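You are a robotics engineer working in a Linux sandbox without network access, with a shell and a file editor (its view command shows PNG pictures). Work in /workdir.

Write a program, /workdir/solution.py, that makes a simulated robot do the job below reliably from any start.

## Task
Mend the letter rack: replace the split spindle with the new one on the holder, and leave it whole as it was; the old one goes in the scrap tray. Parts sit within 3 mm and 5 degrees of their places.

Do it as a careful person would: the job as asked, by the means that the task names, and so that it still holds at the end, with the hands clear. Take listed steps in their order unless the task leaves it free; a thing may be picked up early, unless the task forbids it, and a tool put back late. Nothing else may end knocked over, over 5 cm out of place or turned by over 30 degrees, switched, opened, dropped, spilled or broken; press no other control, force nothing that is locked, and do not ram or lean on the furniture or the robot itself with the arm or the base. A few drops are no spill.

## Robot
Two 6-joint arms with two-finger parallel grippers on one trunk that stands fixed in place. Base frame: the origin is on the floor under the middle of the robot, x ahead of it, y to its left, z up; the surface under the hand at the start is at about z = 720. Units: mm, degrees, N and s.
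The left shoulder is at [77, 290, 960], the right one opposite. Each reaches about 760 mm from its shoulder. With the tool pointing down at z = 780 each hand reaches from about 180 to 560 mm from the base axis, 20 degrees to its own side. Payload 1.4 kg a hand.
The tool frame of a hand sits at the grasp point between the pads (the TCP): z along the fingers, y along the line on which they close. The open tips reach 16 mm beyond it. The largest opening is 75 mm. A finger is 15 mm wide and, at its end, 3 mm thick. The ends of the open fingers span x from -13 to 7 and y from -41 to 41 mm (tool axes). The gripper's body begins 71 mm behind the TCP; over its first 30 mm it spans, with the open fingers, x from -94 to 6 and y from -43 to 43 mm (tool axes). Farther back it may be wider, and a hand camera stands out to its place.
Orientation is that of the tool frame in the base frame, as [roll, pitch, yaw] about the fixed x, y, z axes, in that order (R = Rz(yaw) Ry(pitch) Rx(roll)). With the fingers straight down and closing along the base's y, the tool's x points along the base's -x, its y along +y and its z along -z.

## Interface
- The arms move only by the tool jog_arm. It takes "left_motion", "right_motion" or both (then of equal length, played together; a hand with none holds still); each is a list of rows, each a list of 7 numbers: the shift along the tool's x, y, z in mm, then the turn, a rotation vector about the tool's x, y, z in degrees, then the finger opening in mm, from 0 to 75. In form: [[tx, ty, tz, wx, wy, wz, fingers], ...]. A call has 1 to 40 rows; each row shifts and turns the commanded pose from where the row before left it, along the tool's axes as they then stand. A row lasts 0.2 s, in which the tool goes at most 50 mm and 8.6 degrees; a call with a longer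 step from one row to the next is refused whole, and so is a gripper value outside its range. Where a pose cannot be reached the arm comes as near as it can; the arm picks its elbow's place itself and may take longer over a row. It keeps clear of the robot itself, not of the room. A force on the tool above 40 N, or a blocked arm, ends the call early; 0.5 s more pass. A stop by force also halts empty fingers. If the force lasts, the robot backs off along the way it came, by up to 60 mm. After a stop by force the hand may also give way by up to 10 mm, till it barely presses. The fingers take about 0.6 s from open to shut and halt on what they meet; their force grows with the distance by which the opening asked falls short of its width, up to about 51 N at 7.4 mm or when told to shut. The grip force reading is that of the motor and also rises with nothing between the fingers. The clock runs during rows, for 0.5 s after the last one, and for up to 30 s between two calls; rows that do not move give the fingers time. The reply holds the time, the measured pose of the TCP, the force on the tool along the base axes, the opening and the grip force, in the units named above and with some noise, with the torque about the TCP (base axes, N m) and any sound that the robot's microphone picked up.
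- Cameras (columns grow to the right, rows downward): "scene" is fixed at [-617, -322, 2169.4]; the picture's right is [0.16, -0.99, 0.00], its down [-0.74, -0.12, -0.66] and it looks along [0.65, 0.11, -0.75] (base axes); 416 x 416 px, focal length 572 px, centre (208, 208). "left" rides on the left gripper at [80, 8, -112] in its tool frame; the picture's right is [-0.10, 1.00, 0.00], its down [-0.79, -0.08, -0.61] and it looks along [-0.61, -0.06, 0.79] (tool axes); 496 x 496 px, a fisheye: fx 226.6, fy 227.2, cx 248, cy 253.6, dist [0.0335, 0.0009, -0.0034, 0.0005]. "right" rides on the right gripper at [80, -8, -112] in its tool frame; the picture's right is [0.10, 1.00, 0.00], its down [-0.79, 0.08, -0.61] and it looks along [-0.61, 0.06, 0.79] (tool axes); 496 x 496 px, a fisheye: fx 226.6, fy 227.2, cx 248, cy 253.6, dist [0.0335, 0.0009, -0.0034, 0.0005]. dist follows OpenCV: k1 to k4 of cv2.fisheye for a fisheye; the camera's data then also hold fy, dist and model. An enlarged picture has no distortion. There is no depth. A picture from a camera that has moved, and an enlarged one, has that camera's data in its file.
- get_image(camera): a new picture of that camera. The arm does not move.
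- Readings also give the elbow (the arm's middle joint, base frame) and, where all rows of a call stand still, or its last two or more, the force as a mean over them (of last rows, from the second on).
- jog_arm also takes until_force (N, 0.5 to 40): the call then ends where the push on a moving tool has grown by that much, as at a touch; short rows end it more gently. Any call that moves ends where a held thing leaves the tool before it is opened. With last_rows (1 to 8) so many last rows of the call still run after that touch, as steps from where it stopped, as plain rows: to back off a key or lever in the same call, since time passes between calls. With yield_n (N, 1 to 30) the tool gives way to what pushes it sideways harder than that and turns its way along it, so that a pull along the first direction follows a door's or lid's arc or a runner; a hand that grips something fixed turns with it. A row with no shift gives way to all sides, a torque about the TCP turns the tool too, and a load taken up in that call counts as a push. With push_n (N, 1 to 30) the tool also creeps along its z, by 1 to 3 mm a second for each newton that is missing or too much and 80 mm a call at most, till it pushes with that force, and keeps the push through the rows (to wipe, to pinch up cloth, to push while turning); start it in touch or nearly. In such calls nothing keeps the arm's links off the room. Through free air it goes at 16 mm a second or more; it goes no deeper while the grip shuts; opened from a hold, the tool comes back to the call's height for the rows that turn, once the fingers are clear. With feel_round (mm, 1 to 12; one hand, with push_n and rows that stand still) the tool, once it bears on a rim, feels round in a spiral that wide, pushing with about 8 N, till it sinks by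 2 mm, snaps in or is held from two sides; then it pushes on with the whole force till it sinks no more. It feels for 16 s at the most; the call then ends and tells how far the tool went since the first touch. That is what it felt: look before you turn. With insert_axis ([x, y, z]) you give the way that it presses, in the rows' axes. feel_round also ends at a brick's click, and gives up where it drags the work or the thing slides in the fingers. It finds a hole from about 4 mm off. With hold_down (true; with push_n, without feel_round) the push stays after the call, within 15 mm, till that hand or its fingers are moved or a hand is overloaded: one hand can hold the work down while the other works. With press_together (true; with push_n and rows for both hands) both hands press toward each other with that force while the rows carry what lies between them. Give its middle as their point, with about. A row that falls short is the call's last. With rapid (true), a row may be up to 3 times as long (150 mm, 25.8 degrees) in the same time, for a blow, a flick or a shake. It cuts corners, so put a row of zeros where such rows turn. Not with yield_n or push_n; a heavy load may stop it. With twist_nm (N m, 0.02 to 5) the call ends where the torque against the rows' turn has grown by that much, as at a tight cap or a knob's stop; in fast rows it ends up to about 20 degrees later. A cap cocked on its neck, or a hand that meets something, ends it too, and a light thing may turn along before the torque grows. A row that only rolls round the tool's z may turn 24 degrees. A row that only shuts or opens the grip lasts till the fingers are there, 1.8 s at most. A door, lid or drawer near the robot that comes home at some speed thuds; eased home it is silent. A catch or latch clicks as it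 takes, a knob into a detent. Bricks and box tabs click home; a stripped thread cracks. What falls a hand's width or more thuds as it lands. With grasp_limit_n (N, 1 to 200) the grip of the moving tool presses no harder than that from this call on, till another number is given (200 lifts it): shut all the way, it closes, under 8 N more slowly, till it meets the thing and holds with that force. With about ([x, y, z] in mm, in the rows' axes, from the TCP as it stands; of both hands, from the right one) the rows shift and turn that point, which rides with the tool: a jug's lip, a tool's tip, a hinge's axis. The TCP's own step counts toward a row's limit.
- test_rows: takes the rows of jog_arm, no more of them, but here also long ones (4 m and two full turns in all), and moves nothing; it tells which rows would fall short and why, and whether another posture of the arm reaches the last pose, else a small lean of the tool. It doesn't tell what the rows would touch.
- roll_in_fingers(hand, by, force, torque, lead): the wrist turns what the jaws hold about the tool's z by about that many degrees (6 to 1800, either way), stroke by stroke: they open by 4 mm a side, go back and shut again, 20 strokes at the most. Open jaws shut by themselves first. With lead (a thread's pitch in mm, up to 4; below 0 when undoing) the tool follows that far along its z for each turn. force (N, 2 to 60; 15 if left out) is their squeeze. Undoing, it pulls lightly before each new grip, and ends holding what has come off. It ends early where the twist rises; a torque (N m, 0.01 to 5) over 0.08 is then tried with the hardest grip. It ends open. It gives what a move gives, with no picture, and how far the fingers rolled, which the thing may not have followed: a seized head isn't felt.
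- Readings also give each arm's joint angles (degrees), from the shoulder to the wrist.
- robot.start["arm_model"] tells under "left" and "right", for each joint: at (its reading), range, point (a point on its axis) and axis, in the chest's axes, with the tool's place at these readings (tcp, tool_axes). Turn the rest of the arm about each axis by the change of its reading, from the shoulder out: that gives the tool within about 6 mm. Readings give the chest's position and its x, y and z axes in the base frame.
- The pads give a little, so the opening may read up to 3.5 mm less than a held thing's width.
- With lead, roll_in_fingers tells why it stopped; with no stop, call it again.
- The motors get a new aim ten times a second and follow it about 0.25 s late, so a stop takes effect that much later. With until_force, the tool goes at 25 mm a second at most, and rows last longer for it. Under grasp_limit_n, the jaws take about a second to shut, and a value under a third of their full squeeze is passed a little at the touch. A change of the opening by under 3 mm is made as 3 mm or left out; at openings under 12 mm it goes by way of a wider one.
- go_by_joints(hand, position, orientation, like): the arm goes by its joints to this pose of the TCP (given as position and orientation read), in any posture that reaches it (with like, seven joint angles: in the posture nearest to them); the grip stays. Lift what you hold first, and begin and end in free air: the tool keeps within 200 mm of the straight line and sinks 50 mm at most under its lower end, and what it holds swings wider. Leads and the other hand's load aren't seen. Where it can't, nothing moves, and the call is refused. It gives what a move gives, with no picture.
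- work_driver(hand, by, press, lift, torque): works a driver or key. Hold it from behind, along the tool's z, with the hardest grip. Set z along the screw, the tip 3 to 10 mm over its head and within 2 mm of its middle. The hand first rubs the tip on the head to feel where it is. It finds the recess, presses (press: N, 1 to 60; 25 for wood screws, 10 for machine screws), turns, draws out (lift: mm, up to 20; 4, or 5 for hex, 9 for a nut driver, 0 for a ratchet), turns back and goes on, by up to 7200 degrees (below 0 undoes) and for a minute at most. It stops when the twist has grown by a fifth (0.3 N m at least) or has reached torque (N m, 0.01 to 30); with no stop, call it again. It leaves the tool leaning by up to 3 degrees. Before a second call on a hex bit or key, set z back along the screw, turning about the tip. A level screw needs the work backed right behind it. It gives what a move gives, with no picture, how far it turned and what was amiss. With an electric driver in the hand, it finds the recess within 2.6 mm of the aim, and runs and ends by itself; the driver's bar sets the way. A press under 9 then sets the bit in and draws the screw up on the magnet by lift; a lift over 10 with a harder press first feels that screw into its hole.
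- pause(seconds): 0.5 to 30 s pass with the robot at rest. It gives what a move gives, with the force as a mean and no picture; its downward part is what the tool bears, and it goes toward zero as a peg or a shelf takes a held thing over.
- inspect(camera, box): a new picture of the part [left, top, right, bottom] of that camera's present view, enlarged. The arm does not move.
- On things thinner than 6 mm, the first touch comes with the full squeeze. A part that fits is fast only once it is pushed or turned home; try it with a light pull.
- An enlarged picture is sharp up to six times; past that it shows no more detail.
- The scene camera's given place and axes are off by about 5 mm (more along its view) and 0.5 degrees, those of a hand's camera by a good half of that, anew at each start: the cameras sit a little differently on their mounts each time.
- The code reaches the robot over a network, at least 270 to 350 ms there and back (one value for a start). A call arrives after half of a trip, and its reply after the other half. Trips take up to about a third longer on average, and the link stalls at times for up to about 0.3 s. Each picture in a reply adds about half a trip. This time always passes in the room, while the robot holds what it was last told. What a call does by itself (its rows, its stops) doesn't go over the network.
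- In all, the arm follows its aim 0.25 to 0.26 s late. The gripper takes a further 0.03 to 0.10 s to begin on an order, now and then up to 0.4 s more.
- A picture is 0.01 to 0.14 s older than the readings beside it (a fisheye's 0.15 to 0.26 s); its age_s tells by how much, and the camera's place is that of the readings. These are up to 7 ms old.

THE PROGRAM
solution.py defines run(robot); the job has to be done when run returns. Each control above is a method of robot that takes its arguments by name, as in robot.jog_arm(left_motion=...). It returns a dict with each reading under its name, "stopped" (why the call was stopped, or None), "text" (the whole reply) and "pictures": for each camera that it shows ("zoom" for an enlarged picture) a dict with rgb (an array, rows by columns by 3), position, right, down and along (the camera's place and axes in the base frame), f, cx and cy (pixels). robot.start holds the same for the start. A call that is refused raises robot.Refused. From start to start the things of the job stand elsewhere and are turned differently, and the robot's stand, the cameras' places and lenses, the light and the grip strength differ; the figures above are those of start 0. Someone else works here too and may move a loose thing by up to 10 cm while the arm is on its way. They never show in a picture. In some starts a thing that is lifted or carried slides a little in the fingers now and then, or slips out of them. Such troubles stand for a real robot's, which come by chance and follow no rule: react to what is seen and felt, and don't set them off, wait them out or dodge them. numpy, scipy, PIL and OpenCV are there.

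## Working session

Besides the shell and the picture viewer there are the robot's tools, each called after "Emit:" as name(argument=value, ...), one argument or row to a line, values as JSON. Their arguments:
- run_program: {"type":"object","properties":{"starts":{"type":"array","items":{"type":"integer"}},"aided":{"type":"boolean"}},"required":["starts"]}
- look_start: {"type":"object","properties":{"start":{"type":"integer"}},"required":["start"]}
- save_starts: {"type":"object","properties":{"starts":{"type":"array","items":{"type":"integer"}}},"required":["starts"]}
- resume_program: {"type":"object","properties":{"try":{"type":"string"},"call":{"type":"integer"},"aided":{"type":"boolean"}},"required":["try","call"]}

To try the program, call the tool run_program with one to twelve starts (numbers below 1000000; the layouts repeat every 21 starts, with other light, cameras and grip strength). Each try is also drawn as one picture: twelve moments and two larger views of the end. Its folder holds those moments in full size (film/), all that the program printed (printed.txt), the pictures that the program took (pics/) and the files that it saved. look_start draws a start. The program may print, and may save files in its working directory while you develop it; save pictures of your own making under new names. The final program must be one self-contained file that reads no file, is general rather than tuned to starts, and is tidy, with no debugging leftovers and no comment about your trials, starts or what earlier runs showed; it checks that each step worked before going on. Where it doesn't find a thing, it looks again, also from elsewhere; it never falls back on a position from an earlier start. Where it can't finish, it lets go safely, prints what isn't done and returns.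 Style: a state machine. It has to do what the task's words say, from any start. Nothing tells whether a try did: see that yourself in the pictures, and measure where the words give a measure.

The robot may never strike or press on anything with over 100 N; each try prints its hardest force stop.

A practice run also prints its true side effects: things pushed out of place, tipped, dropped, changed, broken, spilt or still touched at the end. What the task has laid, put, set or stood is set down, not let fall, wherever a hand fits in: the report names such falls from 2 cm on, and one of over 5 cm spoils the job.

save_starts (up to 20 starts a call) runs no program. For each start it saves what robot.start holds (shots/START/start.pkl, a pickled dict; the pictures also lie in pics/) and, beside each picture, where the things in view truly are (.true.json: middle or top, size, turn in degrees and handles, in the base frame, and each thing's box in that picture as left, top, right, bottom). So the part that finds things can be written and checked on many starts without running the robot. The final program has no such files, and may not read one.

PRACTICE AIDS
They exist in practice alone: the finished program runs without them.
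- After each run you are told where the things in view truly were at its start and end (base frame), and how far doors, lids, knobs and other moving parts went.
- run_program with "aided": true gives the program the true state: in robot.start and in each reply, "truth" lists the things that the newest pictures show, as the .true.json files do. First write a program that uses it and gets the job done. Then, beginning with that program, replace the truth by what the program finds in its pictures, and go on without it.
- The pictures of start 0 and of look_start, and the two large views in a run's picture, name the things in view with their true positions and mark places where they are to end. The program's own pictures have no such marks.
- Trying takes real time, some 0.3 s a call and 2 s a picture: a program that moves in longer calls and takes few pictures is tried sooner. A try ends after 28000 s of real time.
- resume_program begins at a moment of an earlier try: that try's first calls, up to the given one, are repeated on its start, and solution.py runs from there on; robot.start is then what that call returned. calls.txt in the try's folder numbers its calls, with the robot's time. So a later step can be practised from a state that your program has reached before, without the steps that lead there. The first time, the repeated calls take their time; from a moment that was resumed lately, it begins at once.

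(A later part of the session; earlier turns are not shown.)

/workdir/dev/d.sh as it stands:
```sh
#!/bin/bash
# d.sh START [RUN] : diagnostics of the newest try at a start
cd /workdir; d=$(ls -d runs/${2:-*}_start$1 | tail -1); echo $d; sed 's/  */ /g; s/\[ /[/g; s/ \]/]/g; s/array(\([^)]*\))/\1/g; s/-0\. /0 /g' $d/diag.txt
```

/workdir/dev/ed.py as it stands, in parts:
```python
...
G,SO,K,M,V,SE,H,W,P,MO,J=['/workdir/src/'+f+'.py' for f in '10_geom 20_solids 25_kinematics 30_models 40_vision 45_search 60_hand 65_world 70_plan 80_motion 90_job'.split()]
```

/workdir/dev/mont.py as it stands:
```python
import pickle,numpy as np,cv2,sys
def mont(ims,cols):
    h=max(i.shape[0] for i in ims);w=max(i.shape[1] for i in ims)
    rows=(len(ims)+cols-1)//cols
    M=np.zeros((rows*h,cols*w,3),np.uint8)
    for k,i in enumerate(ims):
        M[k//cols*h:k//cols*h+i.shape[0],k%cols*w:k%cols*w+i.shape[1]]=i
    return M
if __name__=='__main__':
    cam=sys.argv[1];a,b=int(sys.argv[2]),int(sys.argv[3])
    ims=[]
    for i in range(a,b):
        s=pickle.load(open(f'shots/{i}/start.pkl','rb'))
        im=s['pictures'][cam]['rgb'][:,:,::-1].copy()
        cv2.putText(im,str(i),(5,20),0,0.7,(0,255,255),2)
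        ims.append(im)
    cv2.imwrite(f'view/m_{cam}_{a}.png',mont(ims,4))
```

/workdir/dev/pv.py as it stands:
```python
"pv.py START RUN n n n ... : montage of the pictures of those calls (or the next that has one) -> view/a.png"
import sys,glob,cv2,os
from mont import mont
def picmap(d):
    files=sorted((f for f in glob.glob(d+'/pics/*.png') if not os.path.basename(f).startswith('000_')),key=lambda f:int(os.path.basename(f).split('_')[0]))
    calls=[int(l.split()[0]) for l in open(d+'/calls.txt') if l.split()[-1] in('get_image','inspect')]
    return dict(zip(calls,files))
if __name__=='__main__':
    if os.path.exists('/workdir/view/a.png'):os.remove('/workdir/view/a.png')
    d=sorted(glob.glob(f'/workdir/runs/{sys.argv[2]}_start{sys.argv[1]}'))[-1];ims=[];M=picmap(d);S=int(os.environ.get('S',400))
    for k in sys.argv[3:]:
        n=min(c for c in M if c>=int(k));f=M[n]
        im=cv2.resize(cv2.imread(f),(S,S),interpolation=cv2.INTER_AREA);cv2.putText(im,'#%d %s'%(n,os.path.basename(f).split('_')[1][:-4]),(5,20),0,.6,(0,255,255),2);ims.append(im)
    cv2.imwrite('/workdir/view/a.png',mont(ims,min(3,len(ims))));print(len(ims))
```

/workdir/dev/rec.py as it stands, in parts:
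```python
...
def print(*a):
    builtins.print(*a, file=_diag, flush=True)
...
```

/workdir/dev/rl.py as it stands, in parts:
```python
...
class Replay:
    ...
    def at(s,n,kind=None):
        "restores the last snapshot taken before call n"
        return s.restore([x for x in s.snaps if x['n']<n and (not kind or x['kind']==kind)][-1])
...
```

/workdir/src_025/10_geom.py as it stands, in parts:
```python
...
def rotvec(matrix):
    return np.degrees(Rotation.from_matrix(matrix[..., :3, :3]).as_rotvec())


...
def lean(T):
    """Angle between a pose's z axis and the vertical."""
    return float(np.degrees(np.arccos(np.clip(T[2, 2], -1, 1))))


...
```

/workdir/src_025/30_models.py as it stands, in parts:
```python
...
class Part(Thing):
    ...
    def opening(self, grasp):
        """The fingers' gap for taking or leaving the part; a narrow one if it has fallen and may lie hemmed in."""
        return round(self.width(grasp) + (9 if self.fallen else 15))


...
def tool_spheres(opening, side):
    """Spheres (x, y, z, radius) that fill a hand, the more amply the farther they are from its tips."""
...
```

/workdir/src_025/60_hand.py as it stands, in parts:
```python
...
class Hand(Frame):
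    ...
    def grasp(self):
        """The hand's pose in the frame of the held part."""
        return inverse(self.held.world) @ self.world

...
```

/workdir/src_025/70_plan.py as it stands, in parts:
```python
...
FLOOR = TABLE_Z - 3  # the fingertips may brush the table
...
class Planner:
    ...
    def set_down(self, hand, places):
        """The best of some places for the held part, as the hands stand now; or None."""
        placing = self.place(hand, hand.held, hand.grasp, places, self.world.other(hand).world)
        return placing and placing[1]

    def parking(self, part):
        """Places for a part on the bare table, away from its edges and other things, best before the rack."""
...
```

```bash
cd /workdir; for s in 31 34 33 25 22 13; do bash dev/d.sh $s 025 | grep -E 'recover split|locate . split' | cut -c1-240 | head -30; done; bash dev/d.sh 31 025 | sed -n '/^SCRAP/,/^FIT_RAIL/p' | cut -c1-200; cd dev; S=420 python3 pv.py 8 025 563 564 575 576
```

```text
 #267 locate l split spindle ('0.91', 215, [333.4, 204.7, 730.5], 40, 90)
 #267 recover split spindle ([365.6, 231.5, 731.5], 'in rack', [-223.7, -28.8, 11.5], 'lean 90', '', 'tray') 0s
 #499 locate l split spindle ('0.89', 203, [333.1, 204.4, 730.3], 40, 90)
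 #499 recover split spindle ([365.3, 231.1, 731.5], 'in rack', [-223.2, -29.5, 11.5], 'lean 90', '', 'tray') 0s
 #285 locate r split spindle ('0.93', 176, [332. , 189.3, 730.9], 135, 90)
 #285 recover split spindle ([302.4, 219.1, 731.5], 'in rack', [-221.3, -108.3, 11.5], 'lean 90', '', 'tray') 0s
 #521 locate l split spindle ('0.76', 176, [329.6, 186.8, 731.1], 135, 90)
 #521 recover split spindle ([299.7, 216.4, 731.5], 'in rack', [-219. , -113.3, 11.5], 'lean 90', '', 'tray') 0s
 #277 locate l split spindle ('0.84', 200, [292.2, 131.6, 731.7], 69, 90)
 #277 recover split spindle ([307.4, 170.7, 731.5], 'in rack', [-119.5, -114.2, 11.5], 'lean 90', '', 'tray') 1s
 #281 locate l split spindle ('0.86', 202, [330.7, 174.2, 732.6], 35, 90)
 #281 recover split spindle ([365. , 198.6, 731.5], 'in rack', [-268.8, 166.7, 11.5], 'lean 90', '', 'tray') 1s
 #542 locate l split spindle ('0.74', 175, [328. , 175.9, 732.], 35, 90)
 #542 recover split spindle ([362.3, 200.1, 731.5], 'in rack', [-269.8, 167.7, 11.5], 'lean 90', '', 'tray') 1s
 #262 locate r split spindle ('0.94', 189, [537.9, 65. , 730.6], 154, 90)
 #262 recover split spindle ([500. , 83.1, 731.5], 'in rack', [-42.2, -249.4, 11.5], 'lean 90', '', 'tray') 1s
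 #578 locate l split spindle ('0.90', 208, [535.7, 66.3, 730.9], 154, 90)
 #578 recover split spindle ([497.7, 84.8, 731.5], 'in rack', [-36.9, -251.2, 11.5], 'lean 90', '', 'tray') 0s
 #232 locate l split spindle ('0.81', 190, [333.8, 167.9, 731.5], 101, 90)
 #232 recover split spindle ([325.4, 209.1, 731.5], 'in rack', [-208.1, -86.6, 11.5], 'lean 90', '', 'tray') 1s
 #550 locate l split spindle ('0.79', 184, [331.6, 168.1, 731.4], 102, 90)
 #550 recover split spindle ([322.6, 209.1, 731.5], 'in rack', [-209.1, -90.8, 11.5], 'lean 90', '', 'tray') 1s
SCRAP split spindle
 transfer split spindle ('l t40 az-81 q6 -44 room39', 'grasp', [-7. , 0. , 68.2], 40)
 #218 travel l t40 az-81 q6 -44 room36 [427. 21. 870.] off [-0.7 -1.8 -0.3]
 #220 look l d[-1.9 -2.3 0.] e[-0.6 0.3 -0.8 0 1.9 0.1] rac0.7 hol0.7 new0.7 rai0.9 fin0.8 fin0.8 spl0.6 spi0.6 spi0.7
 #223 look lz d[-0.1 -0.1 0.5] e[-0.5 0.2 -0.8 0.1 2.1 0.1] rac0.7 hol0.7 new0.7 rai0.9 fin0.8 fin0.5 spl0.8 spi0.7 spi0.8
 #224 settle 1 [-0.4 -0.4 24.7] [-0.1 -0.3 -0.3]
 #227 settle 2 [-0.6 -0.1 -0.2] [0.1 -0.1 -0.3]
 #235 lift None gap 13.0 0:0.3/0.0/-2 2:1.9/0.2/-4 5:1.3/0.1/-4 8:1.4/0.3/-5 11:2.7/0.6/-5 15:0.3/0.4/-4 19:0.8/0.3/-4
 #237 look lz d[0.3 -0.3 -0.8] e[-0.5 0.4 -1. 0.1 2.2 0.1] rac0.7 hol0.8 new0.8 rai0.9 fin0.7 fin0.7 spl0.6 spi0.2 spi0.9 held 111/187 grip [-0.1 -0.8 -0.6] [-0.2 0.3 0.2]
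 #239 travel l t35 az40 q6 -100 room18 [345. 221. 882.] off [0.5 -0.1 -1.4]
 #240 look l d[-0.6 -1. -0.5] e[-0.4 0.3 -1.1 0.3 1.7 0.4] rac0.8 hol0.7 tra0.8 rai0.7 fin0.8 spl0.5 spi0.7 spi0.7 held 48/94 grip [0 -0.9 -0.5] [-0.3 -0.3 0.3]
 #243 look lz d[0.1 -0.2 -0.] e[-0.5 0.2 -0.9 -0.1 1.5 0.5] rac0.6 tra0.8 rai0.9 fin0.8 fin0.6 spl0.8 spi0.7 spi0.8 held 224/293 grip [-0.1 -0.8 -0.4] [-0.3 -0.3 0.3]
 #248 settle 5 [0. 0.2 22.6] [0.1 -0.2 0.]
 #262 lower -3.0 gap 13.0 21:0.2/0.3/-0 18:0.5/0.4/-0 17:0.9/0.3/1 12:1.2/0.2/-1 11:0.4/0.1/0 8:0.8/0.3/-0 6:1.3/0.4/-0 4:0.8/0.3/1 1:0.3/0.3/1 -1:1.1/0.3/1 -2:0.9/0.6/2 -3:1.8/0.5/4 -3:3.8/1.1/6 -0:1
 #267 locate l split spindle ('0.91', 215, [333.4, 204.7, 730.5], 40, 90)
 #267 recover split spindle ([365.6, 231.5, 731.5], 'in rack', [-223.7, -28.8, 11.5], 'lean 90', '', 'tray') 0s
FIT_SPINDLE new spindle
 transfer new spindle ('r t40 az7 q6 15 room20', 'grasp', [1.8, 6.8, 68.2], 40)
 #269 travel l t30 az0 q6 -5 room22 [300. 320. 1060.] off [1. -0.8 -2.6]
 #270 travel r t40 az7 q6 15 room16 [603. -60. 870.] off [0.7 -2.2 3.6]
 #272 look r d[-3. 4.4 -2.4] e[0.8 -0.5 0.3 -3.2 0.5 0.5] rac0.9 hol0.9 new0.8
 #275 look rz d[0 1.6 -1.3] e[0.9 -0.3 0.3 -3.4 0.4 0.6] rac1.0 hol0.9 new1.0
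 #277 settle 2 [0. -0.5 20.7] [0.1 0.1 0.4]
 #281 settle 3 [-0.2 0.6 -0.1] [0 -0.4 0.1]
 #290 lift None gap 12.5 0:0.1/0.0/-0 0:0.6/0.2/-4 1:3.4/1.1/-6 3:1.9/0.5/-8 5:2.3/0.7/-9 12:1.7/0.2/-5 16:2.2/0.5/-5 19:0.8/0.2/-5
 #292 look rz d[1.4 -1.7 -1.3] e[0.7 -0.1 0.2 -3.6 0.3 0.7] rac1.0 hol0.9 new0.9 held 210/239 grip [0.4 0.4 0.2] [-0.1 0.3 0.1]
 #294 travel r t41 az-6 q6 47 room28 [421. 15. 923.] off [1.3 1. -3.3]
 #295 look r d[-0.6 -0.6 1.5] e[0.7 -0.3 0.2 -3.4 0.4 0.1] rac0.8 hol0.8 tra0.6 new0.7 spi0.8 spi0.8 held 70/90 grip [0.4 0.1 0.1] [0 0.4 0.]
 #298 look rz d[0.9 -1.9 0.5] e[0.4 -0.5 0.3 -3.3 0.2 0.2] rac0.8 tra0.6 new0.8 fin0.8 fin0.8 spi0.9 spi0.9 held 242/285 grip [0.6 0.4 -0.2] [0 0 0.]
 #300 settle 2 [-0.1 -0.2 27.5] [0.1 0 0.1]
 #314 lower -0.2 gap 12.5 25:0.2/0.1/3 22:0.8/0.2/3 21:0.3/0.2/4 16:0.1/0.1/2 15:1.4/0.3/3 13:0.4/0.1/3 10:1.3/0.2/3 9:0.3/0.3/5 5:0.4/0.1/3 3:0.2/0.2/4 0:0.1/0.2/3 0:1.6/0.4/6 0:0.4/0.4/8 -0:0.0/0.1/
 #319 look rz d[-0.2 0. -0.4] e[0.4 -0.4 0.3 -3.3 0.1 0.2] rac0.8 tra0.6 new0.9 fin0.8 fin0.8 spi0.9 spi1.0
FIT_RAIL rail
4
```

```bash
cd /workdir; cat src/30_models.py src/40_vision.py
```

```text
# ----------------------------------------------------------------------------
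# The things of the job. The rack's origin is on the table under its middle
# spindle, with x along the rail and y towards the back board.
# ----------------------------------------------------------------------------

TABLE_Z = 720.0
PITCH = 37.0
POST_X = 74.0
RACK_END = 92.4
BASE_TOP = 17.6
SPINDLE_FOOT = 6.0
RAIL_FOOT, RAIL_TOP = 78.0, 90.0
FINIAL_FOOT = 90.2
HOLDER_FOOT = 10.0
TRAY_FLOOR = 4.0
BALL_Z, BALL_R = 15.1, 10.5

HALF_SPINDLE = [(0, 2.4), (3, 4), (12, 4), (12, 6.5), (15, 6.5), (17, 4.6), (21, 7.2), (25, 4.6), (38, 7.25)]
SPINDLE = HALF_SPINDLE + [(42, 7.5)] + [(84 - z, r) for z, r in HALF_SPINDLE[::-1]]
POST = [(z + SPINDLE_FOOT, r) for z, r in SPINDLE[3:-2]] + [(100, 4), (102, 2.8)]
FINIAL = [(0, 8.2), (2.4, 8.8), (6.3, 6.7)] + [
    (BALL_Z + BALL_R * np.sin(a), BALL_R * np.cos(a)) for a in np.radians(np.linspace(-45, 90, 10))]
ALL_ROUND = flat_poses([(0, 0)], range(0, 360, 15), 0)

# How far a thing may be off from where it is taken to be: mm along and degrees about x, y and z.
STEADY, FLAT, ASKEW = (2, 2, 0, 0, 0, 2), (5, 5, 0, 0, 0, 5), (5, 5, 5, 6, 6, 5)


class Thing(Body):
    """Something on the table. rests lists how it can lie: a pose, and the yaw after which it looks alike."""

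    def __init__(self, name, solids, rests, margin=0.0):
        super().__init__(name, solids)
        self.rests = rests
        self.margin = margin
        self.known = False
        self.spread = STEADY

    @property
    def root(self):
        """The thing that this one sits in, or itself."""
        return self.parent if isinstance(self.parent, Thing) else self

    def sit(self, host, seat):
        self.parent, self.local, self.known = host, seat, True


def upright(period):
    return [(np.eye(4), period)]


def make_rack():
    board = [(x, 103.5 - 19.6 * (x / 84.8) ** 2) for x in np.linspace(-84.8, 84.8, 13)]
    board += [(-84.8, BASE_TOP), (84.8, BASE_TOP)]
    return Thing("rack", [Block.box((-RACK_END, RACK_END), (-15.5, 72), (0, BASE_TOP), DARK),
                          Block([(x, y, z) for x, z in board for y in (57.7, 67.2)], DARK),
                          Turned(POST, DARK, -POST_X), Turned(POST, DARK, POST_X)], upright(360))


def make_holder():
    return Thing("holder", [Block.box((-29.75, 29.75), (-29.75, 29.75), (0, 21.8), PALE)], upright(90))


def make_tray():
    x, y = 74.5, 59.3
    walls = [((-x, x), (side * y, side * (y - 3))) for side in (1, -1)]
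    walls += [((side * x, side * (x - 3)), (-y, y)) for side in (1, -1)]
    floor = Block.box((1 - x, x - 1), (1 - y, y - 1), (0, TRAY_FLOOR), RED)
    return Thing("tray", [floor] + [Block.box(xs, ys, (TRAY_FLOOR, 21.3), RED) for xs, ys in walls], upright(180))


def make_leaflet():
    board, foot = [(-96, 0), (-92, 0), (55, 265), (58, 263)], [(-92, 0), (96, 0), (96, 3), (-90, 3)]
    solids = [Block([(x, y, z) for x in (-210, 210) for y, z in section], PAPER) for section in (board, foot)]
    return Thing("leaflet", solids, upright(360), margin=15.0)


def grasp_pose(point, rotation, pad):
    """The tool pose that has its point pad at a point."""
    return pose(np.array(point) - rotation @ pad, rotation)


class Part(Thing):
    """Something to be handled.

    grasps are (cost, tool pose) in the part's frame, lays (cost, rotation) in which it may be let go on a floor,
    symmetries the poses in which it is the same, and depth how far it slides into its seat.
    """

    def __init__(self, name, solids, rests, grasps, lays, symmetries, depth):
        super().__init__(name, solids, [])
        self.grasps, self.symmetries, self.depth = grasps, symmetries, depth
        self.rests = [(self.resting(rotation), period) for rotation, period in rests]
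        self.lays = np.array([self.resting(rotation) for _, rotation in lays])
        self.lay_costs = np.array([cost for cost, _ in lays], float)
        self.hand, self.origin, self.fallen = None, None, False
        self.spread = FLAT
        size = self.box[1] - self.box[0]
        self.axis = size.argmax()
        reach = np.eye(3)[self.axis] * (size.max() - size[1]) / 2
        centres = np.linspace(self.centre - reach, self.centre + reach, 2 + int(size.max() / 10))
        self.spheres = np.c_[centres, np.full(len(centres), size[1] / 2)]

    def resting(self, rotation):
        """The pose, so turned, in which the part touches the floor with its middle over the origin."""
        middle = rotation @ self.centre
        return pose([-middle[0], -middle[1], -(self.cloud @ rotation[2]).min()], rotation)

    def settled(self, T):
        """The pose in which the part comes to rest on the table when it is let go in a pose."""
        ups = np.concatenate([(rest @ self.symmetries)[:, 2, :3] for rest, _ in self.rests]) @ T[:3, :3].T
        rotation = turn_onto(ups[ups[:, 2].argmax()], UP) @ T[:3, :3]
        return pose([*apply(T, self.centre)[:2], TABLE_Z]) @ self.resting(rotation)

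    def laid(self, spots):
        """The poses, and their costs, in which the part may be let go at some level poses."""
        return (spots[:, None] @ self.lays).reshape(-1, 4, 4), np.tile(self.lay_costs, len(spots))

    def seen_from(self, grasp):
        """The part's outermost points in the tool frame of a grasp."""
        return apply(inverse(grasp), self.cloud)

    def width(self, grasp):
        return np.ptp(self.seen_from(grasp)[:, 1])

    def opening(self, grasp):
        """The fingers' gap for taking or leaving the part; a narrow one if it has fallen and may lie hemmed in."""
        return round(self.width(grasp) + (9 if self.fallen else 15))


def every_way(cost, rotation, period=360):
    """Lays that differ only in yaw."""
    return [(cost, rot([0, 0, yaw]) @ rotation) for yaw in range(0, period, 30)]


def awkward(tilt, least, most):
    """The cost of a grasp whose tilt is of use only for a part that has fallen."""
    return 0.0 if least <= tilt <= most else 3.0


def make_finial():
    grasps = [(min((tilt / 50) ** 2, 4) + awkward(tilt, -24, 96) + abs(aside) / 40 + 0.4 * (20 < tilt < 50) + cost,
               grasp_pose([0, 0, BALL_Z], hand_rotation(0, tilt) @ rot([aside, 0, 0]), [-2.5, 0, depth]))
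              for tilt in range(-132, 144, 12) for aside in (-10, 0, 10) for cost, depth in ((0, 8.5), (3, 11))]
    rests = [(np.eye(3), 0), (rot([0, 82.3, 0]), 360)]
    lays = [(0, np.eye(3))] + every_way(6, rests[1][0])
    return Part("finial", [Turned(FINIAL, PALE)], rests, grasps, lays, ALL_ROUND, depth=12)


def make_spindle(name, colour):
    grips = [(0.0, 63, [-2, 0, 8.5]), (0.3, 63, [-1, 0, 11]), (0.4, 77, [-2, 0, 9]), (2, 77, [-1, 0, 12]),
             (2, 42, [-1, 0, 11])]
    grasps = [(cost + min(((tilt - 25) / 50) ** 2, 3) + awkward(tilt, -20, 90),
               grasp_pose([0, 0, height], hand_rotation(0, tilt), pad))
              for tilt in range(-130, 150, 10) for cost, height, pad in grips]
    lays = [lay for slope in (0, 15, 25, 35) for lay in every_way((slope / 25) ** 2, rot([0, 90 - slope, 0]))]
    symmetries = np.concatenate([ALL_ROUND, pose([0, 0, 84], rot([0, 180, 0])) @ ALL_ROUND])
    return Part(name, [Turned(SPINDLE, colour)], [(lays[0][1], 180)], grasps, lays, symmetries, depth=12)


def make_rail():
    """If the rail lies on its side, it is taken by its faces and let go tipped over, so that it settles flat."""
    grasps = [((tilt / 45) ** 2 + abs(x) / 80 + (abs(x) > 50) + awkward(tilt, -20, 50),
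               grasp_pose([x, 0, 2.5], hand_rotation(0, tilt), [-4.8 if tilt < 0 else 6.4, 0, 16]))
              for tilt in range(-30, 60, 10) for x in (-84, -65, -45, -25, -5, 15, 35, 55, 76) if x + tilt < 100]
    on_side = pose([0, 0, 6], rot([-90, 0, 0]))
    grasps += [(cost + 2, on_side @ shifted(grasp, [0, 0, -1.5])) for cost, grasp in grasps]
    rests = [(np.eye(3), 180), (rot([90, 0, 0]), 360)]
    lays = every_way(0, np.eye(3), 180) + every_way(3, rot([40, 0, 0]))
    return Part("rail", [Block.box((-88.9, 88.9), (-9.85, 9.85), (0.1, 11.85), DARK)], rests,
                grasps, lays, flat_poses([(0, 0)], (0, 180), 0), depth=24)


# ----------------------------------------------------------------------------
# The robot's own shape
# ----------------------------------------------------------------------------

# A finger's sections: z, the x of its back, and the y of its inner and outer face.
FINGER = np.array([(-54, -71, 4, 26.2), (-15, -33.3, 1.3, 9.2), (-5, -24.2, 0.5, 6.4), (3, -17, 0, 5.1),
                   (16, -4.8, 0, 2.8)])
FINGER_FRONT = 6.4


def finger_solids(side):
    rings = [[(x, side * y, z) for x in (FINGER_FRONT, back) for y in faces] for z, back, *faces in FINGER]
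    return [Block(a + b, GREY) for a, b in zip(rings, rings[1:])]


def palm_solids():
    """The gripper behind its fingers: carriage and motor."""
    return [Block.box((-92, FINGER_FRONT), (-45, 45), (-82, -53), GREY),
            Block.box((-76, -14), (-30, 30), (-200, -82), GREY)]


def make_beam():
    return Thing("beam", [Block.box((-100, 155), (-420, 420), (820, 880), GREY)], [], margin=10.0)


@functools.lru_cache
def tool_spheres(opening, side):
    """Spheres (x, y, z, radius) that fill a hand, the more amply the farther they are from its tips."""
    spheres = []
    for z in (14.6, 10, 4, -3, -11, -20, -31, -44):
        back, inner, outer = (np.interp(z, FINGER[:, 0], column) for column in FINGER.T[1:])
        radius, y = (outer - inner) / 2, (opening + inner + outer) / 2
        count = 2 + int((FINGER_FRONT - back) / (2 * radius + 6))
        spheres += [(x, sign * y, z, radius + (14.6 - z) / 20) for sign in (1, -1)
                    for x in np.linspace(back + radius, FINGER_FRONT - radius, count)]
    spheres += [(x, y, -77, 26) for x, y in grid((-76, -44, -12), (-27, 0, 27))]
    spheres += [(-44, 0, z, 38) for z in (-110, -140)]
    spheres += [(x, 8 * side, -118, radius) for x, radius in ((5, 15), (30, 15), (55, 15), (82, 24))]
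    return np.array(spheres)


# ----------------------------------------------------------------------------
# Seeing: colours, and fitting the solids' outlines to pictures
# ----------------------------------------------------------------------------

# Colour, then mean and spread of log(red / green), log(blue / green) and log(brightness).
PALETTE = [
    (TABLE, (-0.30, -0.03, 4.5), (0.09, 0.09, 0.45)),
    (TABLE, (-0.30, 0.12, 3.8), (0.10, 0.10, 0.35)),
    (DARK, (0.40, -0.22, 3.8), (0.14, 0.13, 0.55)),
    (PALE, (0.12, -0.33, 4.8), (0.08, 0.14, 0.45)),
    (GREY, (0.0, 0.02, 3.8), (0.07, 0.08, 0.55)),
    (RED, (0.95, -0.10, 4.3), (0.25, 0.15, 0.45)),
    (PAPER, (0.03, -0.03, 5.2), (0.05, 0.07, 0.30)),
    (WALL, (0.12, -0.70, 4.7), (0.07, 0.15, 0.45)),
]


def colour_shares(rgb):
    """How likely each pixel is to show each colour. Worn wood looks like several of them."""
    logs = np.log(rgb + 2.0)
    features = np.stack([logs[..., 0] - logs[..., 1], logs[..., 2] - logs[..., 1], logs.mean(-1)], -1)
    shares = np.zeros(rgb.shape[:-1] + (WORN + 1,), np.float32)
    for colour, mean, spread in PALETTE:
        off = (((features - np.float32(mean)) / np.float32(spread)) ** 2).sum(-1)
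        shares[..., colour] += (1 + off / 8) ** -5.5 / np.prod(spread)
    shares /= shares.sum(-1, keepdims=True)
    shares[..., WORN] = shares[..., GREY] + shares[..., PAPER] + shares[..., PALE] / 2
    return shares


def picture_pose(picture):
    return pose(picture["position"], nearest_rotation([picture["right"], picture["down"], picture["along"]]))


class View:
    """A picture with its lens, taken from a camera frame."""

    def __init__(self, picture, camera):
        self.camera = camera
        self.rgb = cv2.GaussianBlur(np.float32(picture["rgb"]), (0, 0), 0.7)
        self.size = self.rgb.shape[0]
        self.focal = np.array([picture["f"], picture.get("fy", picture["f"])])
        self.centre = np.array([picture["cx"], picture["cy"]]) - 0.5
        self.dist = picture["dist"] if picture.get("model") == "fisheye" else None
        self._shares = None

    @property
    def shares(self):
        if self._shares is None:
            self._shares = colour_shares(self.rgb)
        return self._shares

    def _bend(self, angle):
        return angle * np.polyval([*self.dist[::-1], 1], angle * angle)

    def pixels(self, points):
        """Where points of the base frame show."""
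        points = apply(inverse(self.camera.world), points)
        if self.dist is None:
            flat = points[..., :2] / np.maximum(points[..., 2:], 1e-3)
        else:
            angle = np.arctan2(norm(points[..., :2]), points[..., 2])
            flat = unit(points[..., :2]) * self._bend(np.minimum(angle, 1.5))[..., None]
        return flat * self.focal + self.centre

    def rays(self, pixels):
        flat = (pixels - self.centre) / self.focal
        if self.dist is None:
            rays = unit(np.concatenate([flat, np.ones_like(flat[..., :1])], -1))
        else:
            angles = np.linspace(0, 1.6, 200)
            angle = np.interp(norm(flat), self._bend(angles), angles)[..., None]
            rays = np.concatenate([unit(flat) * np.sin(angle), np.cos(angle)], -1)
        return rays @ self.camera.world[:3, :3].T

    def inside(self, pixels, margin=2.0):
        ok = ((pixels > margin) & (pixels < self.size - 1 - margin)).all(-1)
        if self.dist is not None:
            ok &= norm(pixels - self.centre) < 0.52 * self.size - margin
        return ok

    def cast(self, bodies, pixels):
        """Depth, body index and colour of the nearest solid at each pixel (-1: none)."""
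        rays = self.rays(pixels)
        depth = np.full(len(rays), np.inf)
        owner, colour = np.full(len(rays), -1), np.full(len(rays), -1)
        for index, body in enumerate(bodies):
            back = inverse(body.world)
            eye, local = apply(back, self.camera.point), rays @ back[:3, :3].T
            for solid in body.solids:
                t = solid.hit(eye, local)
                nearer = t < depth
                depth[nearer], owner[nearer], colour[nearer] = t[nearer], index, solid.colour
        return depth, owner, colour

    def open_pixels(self, hiding):
        """A mask of the pixels that the lens shows and the hiding bodies leave open."""
        mask = np.uint8(self.inside(grid(range(self.size), range(self.size))).reshape(self.size, -1))
        for body in hiding:
            for solid in body.solids:
                points = apply(body.world, solid.cloud)
                if apply(inverse(self.camera.world), points)[:, 2].min() > 0:
                    cv2.fillConvexPoly(mask, cv2.convexHull(np.int32(self.pixels(points))), 0)
        return mask

    def sample(self, pixels):
        pixels = np.float32(pixels)
        return cv2.remap(self.rgb, pixels[..., 0], pixels[..., 1], cv2.INTER_LINEAR,
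                         borderMode=cv2.BORDER_REPLICATE)


class Edges:
    """Points along the visible outline of a body, and the picture's edges near them."""

    SPACING = 3.0

    def __init__(self, view, body, bodies):
        self.view, self.body = view, body
        eye = apply(inverse(body.world), view.camera.point)
        pieces = np.concatenate([solid.outline(eye) for solid in body.solids])
        ends = view.pixels(apply(body.world, pieces))
        run = np.r_[0, np.cumsum(np.minimum(norm(ends[:, 1] - ends[:, 0]), 3 * view.size))]
        spots = np.arange(self.SPACING / 2, run[-1], self.SPACING)
        index = np.searchsorted(run, spots) - 1
        along = pieces[index, 1] - pieces[index, 0]
        points = pieces[index, 0] + along * ((spots - run[index]) / np.diff(run)[index])[:, None]
        world = apply(body.world, points)
        pixels = view.pixels(world)
        seen = view.inside(pixels, 4)
        points, world, pixels, along = points[seen], world[seen], pixels[seen], along[seen]
        tangent = unit(view.pixels(apply(body.world, points + 0.05 * unit(along))) - pixels)
        normal = np.stack([tangent[:, 1], -tangent[:, 0]], 1)
        hits = view.cast(bodies, np.concatenate([pixels - 0.4 * normal, pixels + 0.4 * normal]))
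        depth, owner, colour = (values.reshape(2, -1) for values in hits)
        distance = norm(world - view.camera.point)
        slack = 1.0 + 12 * np.sqrt(distance / view.focal[0]) / 3
        own = (owner == bodies.index(body)) & (np.abs(depth - distance) < slack)
        keep = own.any(0) & (depth.min(0) > distance - slack)
        if isinstance(body.solids[0], Turned):
            keep &= ~own.all(0)
        self.points, self.pixels, self.normal = points[keep], pixels[keep], normal[keep]
        self.colours = colour[:, keep]
        self.scale = view.focal[0] / distance[keep]
        self.clear = self.colours[0] != self.colours[1]
        self.found, self.weight = self.pixels, np.zeros(len(self.points))

    def search(self, reach):
        """Looks up to reach mm across the outline for an edge with the right colours beside it."""
        if not len(self.points):
            return
        reach = np.maximum(reach * self.scale, 2.0)
        half = int(min(reach.max(), 70)) + 6
        steps = np.arange(-half, half + 1)
        spots = self.pixels[:, None] + steps[:, None] * self.normal[:, None]
        tangent = self.normal[:, None, ::-1] * [1, -1]
        rgb = sum(self.view.sample(spots + k * tangent) for k in (-1, 0, 1)) / 3
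        shares = colour_shares(rgb)
        rows = np.arange(len(spots))
        own = [shares[rows, :, colour] for colour in self.colours]
        sides = [np.where(self.colours[k][:, None] < 0, (1 - own[1 - k] + shares[..., TABLE]) / 2, own[k])
                 for k in (0, 1)]
        before = (sides[0][:, :-8] + sides[0][:, 1:-7] + sides[0][:, 2:-6]) / 3
        after = (sides[1][:, 6:-2] + sides[1][:, 7:-1] + sides[1][:, 8:]) / 3
        slope = norm(rgb[:, 2:] - rgb[:, :-2])
        left, step, right = slope[:, 2:-4], slope[:, 3:-3], slope[:, 4:-2]
        steps = steps[4:-4]
        merit = np.sqrt(before * after) * step ** 2 / (step ** 2 + 12.0 ** 2)
        merit *= (step >= left) & (step > right) & self.view.inside(spots[:, 4:-4])
        best = (merit * np.maximum(1.2 - (steps / reach[:, None]) ** 2, 0)).argmax(1)
        left, step, right, merit = (values[rows, best] for values in (left, step, right, merit))
        offset = steps[best] + 0.5 * (left - right) / np.minimum(left - 2 * step + right, -1e-6)
        merit[(np.abs(offset) > 1.1 * reach) | (merit < 0.1)] = 0
        self.found = self.pixels + self.normal * np.where(merit > 0, offset, 0)[:, None]
        self.weight = merit * np.where(self.clear, 1.0, 0.3)

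    def misses(self):
        """Distances from the outline to the edges found, in pixels."""
        return ((self.view.pixels(apply(self.body.world, self.points)) - self.found) * self.normal).sum(1)

    def agreeing(self):
        return self.clear & (self.weight > 0) & (np.abs(self.misses()) < np.maximum(1.0, 0.6 * self.scale))


class Fit:
    """Moves frames until the outlines of bodies lie on the pictures' edges.

    free maps each frame to how far off it may be: mm along and degrees about its parent's axes.
    """

    def __init__(self, free):
        self.start = {frame: frame.state() for frame in free}
        self.free = {frame: np.array(spread, float) for frame, spread in free.items()}
        self.values = np.zeros(sum(np.count_nonzero(spread) for spread in self.free.values()))
        self.edges = []

    def follow(self, views, bodies, hiding, reach):
        """Follows the edges up to reach mm away. Things in hiding only cover the bodies."""
        reaches = [reach]
        while reaches[-1] > 1.2:
            reaches.append(reaches[-1] * 0.6)
        for reach in [reach] + reaches + reaches[-1:]:
            self.edges = [Edges(view, body, [*bodies, *hiding]) for view in views for body in bodies]
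            self.edges = [edges for edges in self.edges if len(edges.points)]
            for edges in self.edges:
                edges.search(reach)
            if self.edges:
                self._solve(reach)
        return self

    def match(self, edges):
        """Brings the outlines to edges that earlier fits have found, however far off they are."""
        self.edges = edges
        for reach in (200, 100, 50, 20, 10, 5):
            self._solve(reach)

    def undo(self):
        self._place(0 * self.values)

    def redo(self):
        self._place(self.values)

    def _place(self, values):
        used = 0
        for frame, spread in self.free.items():
            change, count = np.zeros(len(spread)), np.count_nonzero(spread)
            change[spread > 0] = values[used:used + count] * spread[spread > 0]
            frame.adjust(self.start[frame], change)
            used += count

    def _misses(self, values):
        self._place(values)
        return np.concatenate([edges.misses() for edges in self.edges])

    def _solve(self, reach):
        weight = np.concatenate([edges.weight for edges in self.edges])
        scale = np.concatenate([edges.scale for edges in self.edges])
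        noise = np.hypot(1.5, 0.6 * scale) * max(1.0, reach / 2)
        misses = self._misses(self.values)
        identity = np.eye(len(self.values))
        slopes = np.stack([self._misses(self.values + 1e-3 * row) - misses for row in identity], 1) / 1e-3
        change = np.zeros(len(self.values))
        for width in np.geomspace(0.6, 0.2, 10):
            off = (misses + slopes @ change) / np.maximum(width * reach * scale, 0.6)
            weighted = slopes.T * (weight / noise ** 2 / (1 + off ** 2) ** 2)
            change = -np.linalg.solve(weighted @ slopes + identity, weighted @ misses + self.values)
        self.values = self.values + change
        self._place(self.values)

    def support(self, *bodies):
        """How many points of the bodies' outlines the pictures confirm, and how many they should show."""
        own = [edges for edges in self.edges if edges.body in bodies]
        return sum(edges.agreeing().sum() for edges in own), sum(edges.clear.sum() for edges in own)

    def share(self, *bodies):
        """The confirmed share of the bodies' outlines; small where little of them shows."""
        confirmed, shown = self.support(*bodies)
        return confirmed / (shown + 4)
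```

View /workdir/view/a.png

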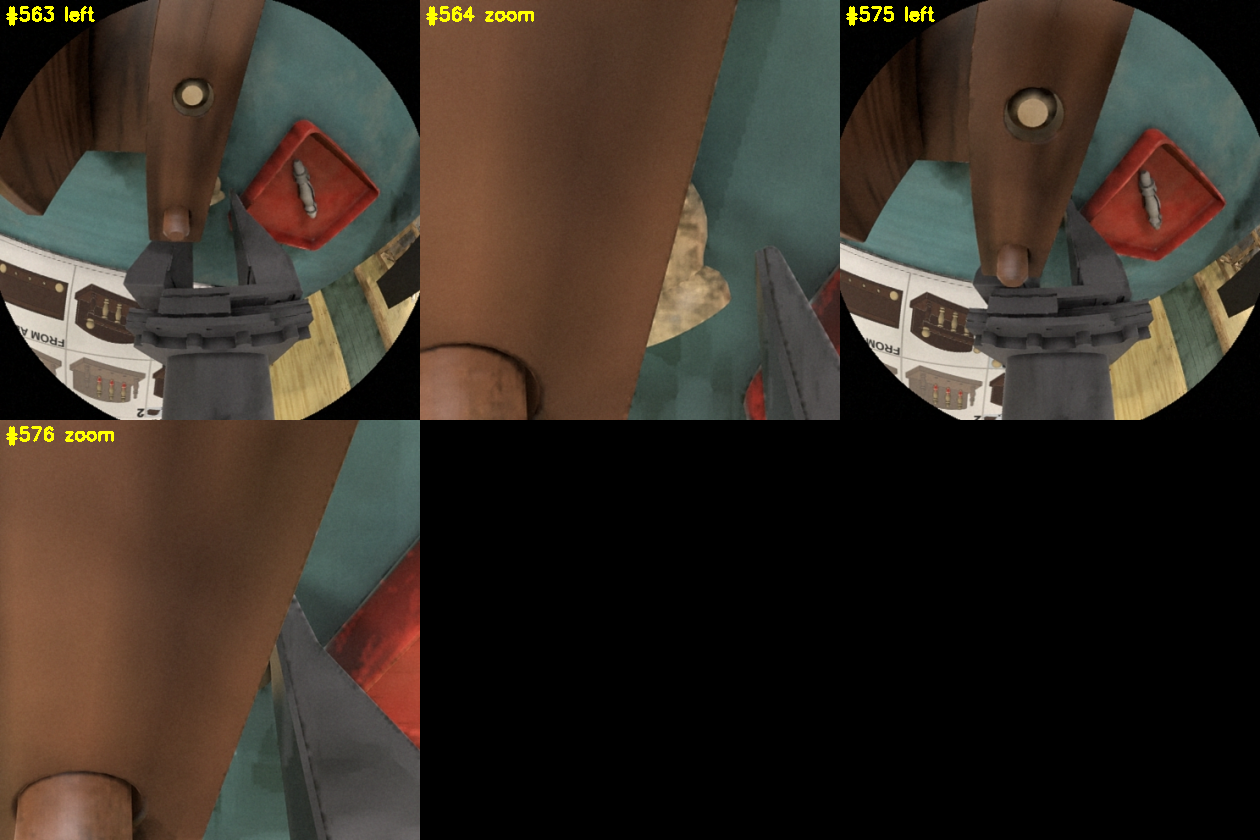

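```bash
cd /workdir; bash dev/d.sh 32 025 | sed -n '/#38[6-9]/,/^FIT_FINIAL/p' | cut -c1-250; cd dev; python3 - <<'E'
from rl import *
R=Replay(33,'025')
n=595; kw=R.L[n-1][1]; print(R.L[n-2][2].get('left_position'), R.L[n-1][2]['left_position'], R.L[n-1][2]['left_orientation'], R.L[n-1][2]['left_joint angles'], R.L[n-1][2]['left_elbow'], len(kw['left_motion']))
print(R.L[n-1][2]['text'][:600])
E
```

```text
 #386 ['heard: thud']
 trouble: the rail slipped out
SEEK rail
 #390 travel r t0 az0 q6 101 room17 [466. -178. 909.] off [-1.5 1.4 -4.1]
 #391 look r d[0.6 0.5 1.4] e[-0.3 -0.4 -0.2 0.2 -1.4 1.5] rac0.9 new0.4 fin0.5 fin0.6 spi0.5 spi0.2
 #393 locate r rail ('0.29', 82, [548.8, -254.2, 720.1], 148, 0)
 #393 recover rail ([548.8, -254.3, 725.9], 'in rack', [115.8, -90.8, 5.9], 'lean 0', '', None) 4s
 #394 travel r t15 az30 q6 -24 room15 [524. -260. 933.] off [-1.8 0.7 1.4]
 #395 look r d[0. -0.2 -0.8] e[-0.2 -0.3 -0.2 0.1 -1.1 1.4] rac0.9 hol0.9 tra0.9 new0.9 fin0.7 fin0.5 spl0.8 spi0.7 spi0.9
 #397 locate r rail ('0.95', 229, [549.9, -252.4, 720.2], 149, 0)
 #397 recover rail ([550. , -252.4, 725.9], 'in rack', [115.9, -88.6, 5.9], 'lean 0', '', None) 4s
FIT_RAIL rail
 transfer rail ('r t20 az-31 q6 36 room25', 'grasp', [4.5, 0 , 19.7], 20)
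 #398 travel r t20 az-31 q6 36 room19 [546. -250. 874.] off [0. -0.7 2.]
 #400 look r d[-0.6 0.8 -0.1] e[-0.2 -0.4 -0.1 0.2 -1.2 1.5] rac0.6 new0.8 rai0.9 fin0.7 spi0.9
 #403 look rz d[-0.3 0.6 -0.4] e[-0.2 -0.4 0 0.2 -1.6 1.5] rac0.7 rai1.0 fin0.8 spi0.9
 #406 settle 3 [0.2 0.3 22.5] [-0.1 0. -0.1]
 #410 settle 3 [-0.4 0.4 0.4] [-0.1 -0.2 -0.1]
 #416 lift None gap 19.2 0:0.5/0.1/0 1:1.7/0.1/-3 1:2.7/0.7/-6 5:0.9/0.5/-6 8:0.7/0.1/-6
 #418 look rz d[0.3 -1. -0.5] e[-0.3 -0.3 0. 0. -1.5 1.5] rac0.6 rai0.9 fin0.9 spi0.8 held 310/352 grip [-0.4 0.1 0.4] [0.1 0.9 0.]
 #420 travel r t21 az-14 q6 36 room32 [455. -137. 875.] off [-0.6 -1.9 -3.9]
 #421 look r d[-0.5 -2.3 0.6] e[-0.4 -0.5 0.1 0.2 -1.2 1.2] rac0.7 hol0.9 tra0.7 rai0.8 fin0.6 spl0.8 held 86/106 grip [-0.4 0 0.6] [0.2 1. 0.1]
 #424 look rz d[-0.2 -0.1 -0.3] e[-0.4 -0.5 0.2 0.1 -1.2 1.2] rac0.7 hol0.7 tra0.7 rai0.8 fin0.8 spl0.6 held 164/195 grip [-0.4 0.1 0.4] [0. 0.9 0.]
 #424 settle 0 [-0.1 -0.6 37.2] [0 -0.3 -0.]
 #433 lower 21.4 gap 19.2 36:0.5/0.4/2 33:0.8/0.3/2 31:1.0/0.4/3 28:1.0/0.4/2 26:0.8/0.4/3 23:0.7/0.3/2 22:0.4/0.4/4 22:0.5/0.4/6 -0:0.3/0.1/8
 #434 push r 4 moved [-0.3 -0.4 -0.3] F [0.3 0.2 4.]
 #439 lower 21.0 gap 19.2 21:0.5/0.4/3 21:1.2/0.4/5 21:0.5/0.4/8 -0:0.2/0.1/10
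 #445 lift None gap 19.2 21:0.4/0.4/6 21:0.3/0.5/3 21:0.7/0.3/-0 24:0.8/0.1/-2 26:0.7/0.1/-3 28:0.8/0.3/-4
 #447 look rz d[-0.3 1.2 -0.] e[-0.2 -0.5 0.3 0. -1.2 1.2] rac0.7 hol0.8 tra0.7 rai0.8 fin0.8 spl0.7 held 148/182 grip [-0.7 0.1 0.5] [0 1.9 0.]
 #450 settle 3 [0.2 0.2 29.9] [0. 0.4 0.]
 #457 lower 21.3 gap 19.2 28:0.1/0.3/-1 27:1.4/0.3/0 26:1.2/0.3/1 23:1.8/0.2/0 22:0.7/0.3/2 21:0.8/0.2/4 0:0.1/0.1/7
 #458 push r 4 moved [-1.3 0.7 -0.4] F [0.6 0.1 2.9]
 #463 lower 20.5 gap 19.2 21:1.2/0.4/3 21:0.9/0.5/5 21:1.7/0.7/8 -0:0.1/0.0/10
 #469 lift None gap 19.2 21:0.3/0.5/6 21:0.7/0.4/3 21:0.5/0.4/-0 23:0.7/0.3/-2 23:1.4/0.3/-5 26:1.9/0.5/-5
 #471 look rz d[0.1 -0.1 0.2] e[-0.2 -0.6 0.3 0 -1.1 1.2] rac0.6 hol0.7 tra0.8 rai0.8 fin0.8 spl0.6 held 198/234 grip [-0.7 0.1 0.3] [-0.1 2.2 -0.]
 #475 settle 4 [0.2 -0.3 29.5] [-0.2 0.1 -0.1]
 #483 lower 22.2 gap 19.2 29:1.4/0.3/-0 27:0.4/0.3/-0 26:1.2/0.4/1 25:0.9/0.5/2 23:0.6/0.6/3 23:0.4/0.6/5 22:0.4/0.4/8 -0:0.2/0.0/10
 #484 push r 4 moved [-0.5 0. -0.3] F [-0.5 -0.5 2.6]
 #490 lower 20.8 gap 19.2 22:0.5/0.4/3 22:0.5/0.4/5 22:0.5/0.4/7 21:0.8/0.7/9 -0:0.7/0.2/11
 #496 lift None gap 19.2 20:0.7/0.6/7 21:0.7/0.7/4 22:1.0/0.3/2 23:2.2/0.8/0 25:0.9/0.6/-2 26:1.8/0.9/-4
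 #498 look rz d[-1.8 -1.1 0.5] e[-0.3 -0.8 0.6 0.2 -1.2 1.4] rac0.6 hol0.8 tra0.7 rai0.8 fin0.7 spl0.7 held 191/225 grip [-1.2 0.1 0.5] [-0.1 3.6 -0.]
 #506 settle 8 [-1. -0.2 28.7] [0.1 0. -0.3]
 #513 lower 22.5 gap 19.2 29:0.5/0.4/1 28:2.7/0.7/2 25:0.9/0.3/1 23:0.6/0.2/2 23:0.8/0.5/5 23:0.4/0.4/7 -1:0.2/0.2/9
 #514 push r 4 moved [-0.8 0.5 -0.4] F [0.3 -1.1 1.7]
 #519 lower 22.1 gap 19.2 23:1.3/0.4/3 22:2.4/0.6/5 22:2.5/0.8/8 -0:1.7/0.2/10
 #524 lift None gap 19.2 22:1.6/0.6/7 22:0.7/0.3/3 22:2.5/0.4/-1 23:3.6/0.8/-3 29:1.0/0.4/-0
 #526 look rz d[-0.1 1.6 -0.4] e[-0.1 -0.8 0.6 0. -1.3 1.4] rac0.6 hol0.8 tra0.7 rai0.8 fin0.8 spl0.7 held 154/182 grip [-1.4 0.1 0.8] [-0.1 4.2 0.]
 #530 settle 4 [-0.6 0.2 26.6] [0. 0.2 0.1]
 #546 lower 0.4 gap 19.2 26:0.8/0.2/-1 25:0.4/0.1/1 24:0.3/0.3/2 23:1.1/0.5/4 20:1.0/0.6/4 19:1.2/0.5/4 18:1.7/0.5/6 17:2.3/0.8/8 -4:0.7/0.1/7 9:0.7/0.3/5 7:0.5/0.3/6 4:0.5/0.3/5 2:0.3/0.3/5 1:0.2/0.3/7 1:0.3/0.3/9 -1:0.1/0.1/11
 #551 look rz d[0.6 0.8 -0.7] e[0. -0.7 0.7 -0.3 -1. 1.5] rac0.6 hol0.8 tra0.8 new0.5 rai0.9 fin0.7 spl0.7 spi0.4 spi0.3
FIT_FINIAL finial
None [195.4, 224.6, 905.6] [179.5, 1.3, 149.7] [29.8, -15.3, 0.0, 134.6, 59.3, 90.5, -0.4] [16.9, 324.9, 1215.1] 15
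clock: 1030.0
left_position: [195.4, 224.6, 905.6]
left_orientation: [179.5, 1.3, 149.7]
left_wrist_force: [2.1, -0.8, 1.2]
left_moment: [-0.03, -0.02, 0.0]
left_finger_gap: 0.0
left_finger_force: 38.1
left_joint angles: [29.8, -15.3, 0.0, 134.6, 59.3, 90.5, -0.4]
left_elbow: [16.9, 324.9, 1215.1]
left hand out of reach, approached as far as the arm can: row 13 (row 13: the arm would meet the robot's body; short by 6.0 mm and 2.0 degrees)
right_position: [300.2, -315.3, 1058.4]
right_orientation: [176.0, 30.2, 174.3]
right_wrist_force: [-0.3, -0.9, 0.6]
right_moment: [0.02, -0.01, 0.0]
right_f
```

```bash
cd /workdir/dev; cat lib.py ed.py | head -60; python3 - <<'E'
from rl import *
R=Replay(8,'025'); part,=R.at(577,'park'); W=R.W; P=Planner(W); h=part.hand
print('grasp',h.grasp[:3,3],rotvec(h.grasp),'lean',lean(part.world))
pl=P.parking(part); print(len(pl.poses), np.isfinite(pl.costs).sum())
poses=pl.poses@h.grasp
tool=tool_spheres(part.opening(h.grasp),1)
low=(poses[:, 2] @ np.c_[tool[:, :3], np.ones(len(tool))].T - tool[:, 3]).min(1)
cam=poses[:, 2, :3] @ h.camera.local[:3, 3]
print('floor ok',(low>=FLOOR).sum(),'cam ok',(cam>-120).sum(),'side ok',(np.abs(poses[:,2,1])<0.85).sum(), 'all', ((low>=FLOOR)&(cam>-120)&(np.abs(poses[:,2,1])<0.85)).sum(), low.max())
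print(P.set_down(h,pl))
E
```

```text
import glob,pickle,json,sys,os
_src=''.join(open(f).read() for f in sorted(glob.glob('/workdir/src/*.py')))
open('/tmp/all_src.py','w').write(_src)
exec(compile(_src,'/tmp/all_src.py','exec'))
np.set_printoptions(precision=2,suppress=True,linewidth=170)
from mont import mont
def flat_pose(p,yaw):return pose(p,rot([0,0,yaw]))
def readpose(r,h): return pose(r[h+'_position'],Rotation.from_euler('xyz',r[h+'_orientation'],degrees=True).as_matrix())
def things(i):
    th={}
    for c in ['scene','left','right']:
        for t in json.load(open(f'/workdir/shots/{i}/pics/000_{c}.true.json'))['things']:
            th[(t['name'],tuple(t.get('centre',t.get('top'))))]=t
    return list(th.values())
def start(i): return pickle.load(open(f'/workdir/shots/{i}/start.pkl','rb'))
def true_bodies(th):
    g=lambda n:[t for t in th if t['name']==n]
    t=g('split spindle')[0];fs=[np.array(f['centre']) for f in g('ball finial')]
    rack=Body('rack',rack_solids(),flat_pose([*t['centre'][:2],720],t['yaw']))
    B=[rack,Body('rail',rail_solids(),pose([0,0,RAIL_FOOT]),rack)]
    for x in (-1,0,1):B.append(Body('sp%d'%x,[Turned(SPINDLE,PALE if x else GREY)],pose([x*PITCH,0,SPINDLE_FOOT]),rack))
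    for x in (-1,1):B.append(Body('fin%d'%x,[Turned(FINIAL,PALE)],pose([x*POST_X,0,FINIAL_FOOT]),rack))
    if g('holder'):
        t=g('holder')[0];h=Body('holder',holder_solids(),flat_pose([*t['centre'][:2],720],t['yaw']))
        B+=[h,Body('new',[Turned(SPINDLE,PALE)],pose([0,0,HOLDER_FOOT]),h)]
    if g('scrap tray'):
        t=g('scrap tray')[0];B.append(Body('tray',tray_solids(),flat_pose([*t['centre'][:2],720],t['yaw'])))
    if g('letter rack leaflet'):
        t=g('letter rack leaflet')[0];B.append(Body('leaflet',leaflet_solids(),flat_pose([*t['centre'][:2],720],t['yaw'])))
    return {b.name:b for b in B}
def overlay(view,edges,z=1,found=True):
    im=cv2.resize(np.uint8(np.clip(view.rgb,0,255))[:,:,::-1],None,fx=z,fy=z,interpolation=cv2.INTER_CUBIC).copy()
    for e in edges:
        if e.view is not view:continue
        px=view.pixels(apply(e.body.world,e.points));ag=e.agreeing()
        for p,a,c,w in zip(px,ag,e.clear,e.weight):
            q=np.round((p+.5)*z-.5).astype(int)
            if 0<=q[0]<im.shape[1] and 0<=q[1]<im.shape[0]:
                im[q[1]:q[1]+(z>1)+1,q[0]:q[0]+(z>1)+1]=(0,255,0) if a else ((255,0,255) if c else (255,200,0))
    return im
def sub(p,old,new,n=1):
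    s=open(p).read();assert s.count(old)==n,(p,old,s.count(old));open(p,'w').write(s.replace(old,new))
def span(p,a,b,new):
    s=open(p).read();i=s.index(a);j=s.index(b,i) if b else len(s);open(p,'w').write(s[:i]+new+s[j:])
G,SO,K,M,V,SE,H,W,P,MO,J=['/workdir/src/'+f+'.py' for f in '10_geom 20_solids 25_kinematics 30_models 40_vision 45_search 60_hand 65_world 70_plan 80_motion 90_job'.split()]Traceback (most recent call last):
  File "<stdin>", line 2, in <module>
  File "/workdir/dev/rl.py", line 48, in at
    return s.restore([x for x in s.snaps if x['n']<n and (not kind or x['kind']==kind)][-1])
                     ~~~~~~~~~~~~~~~~~~~~~~~~~~~~~~~~~~~~~~~~~~~~~~~~~~~~~~~~~~~~~~~~~~^^^^
IndexError: list index out of range
```

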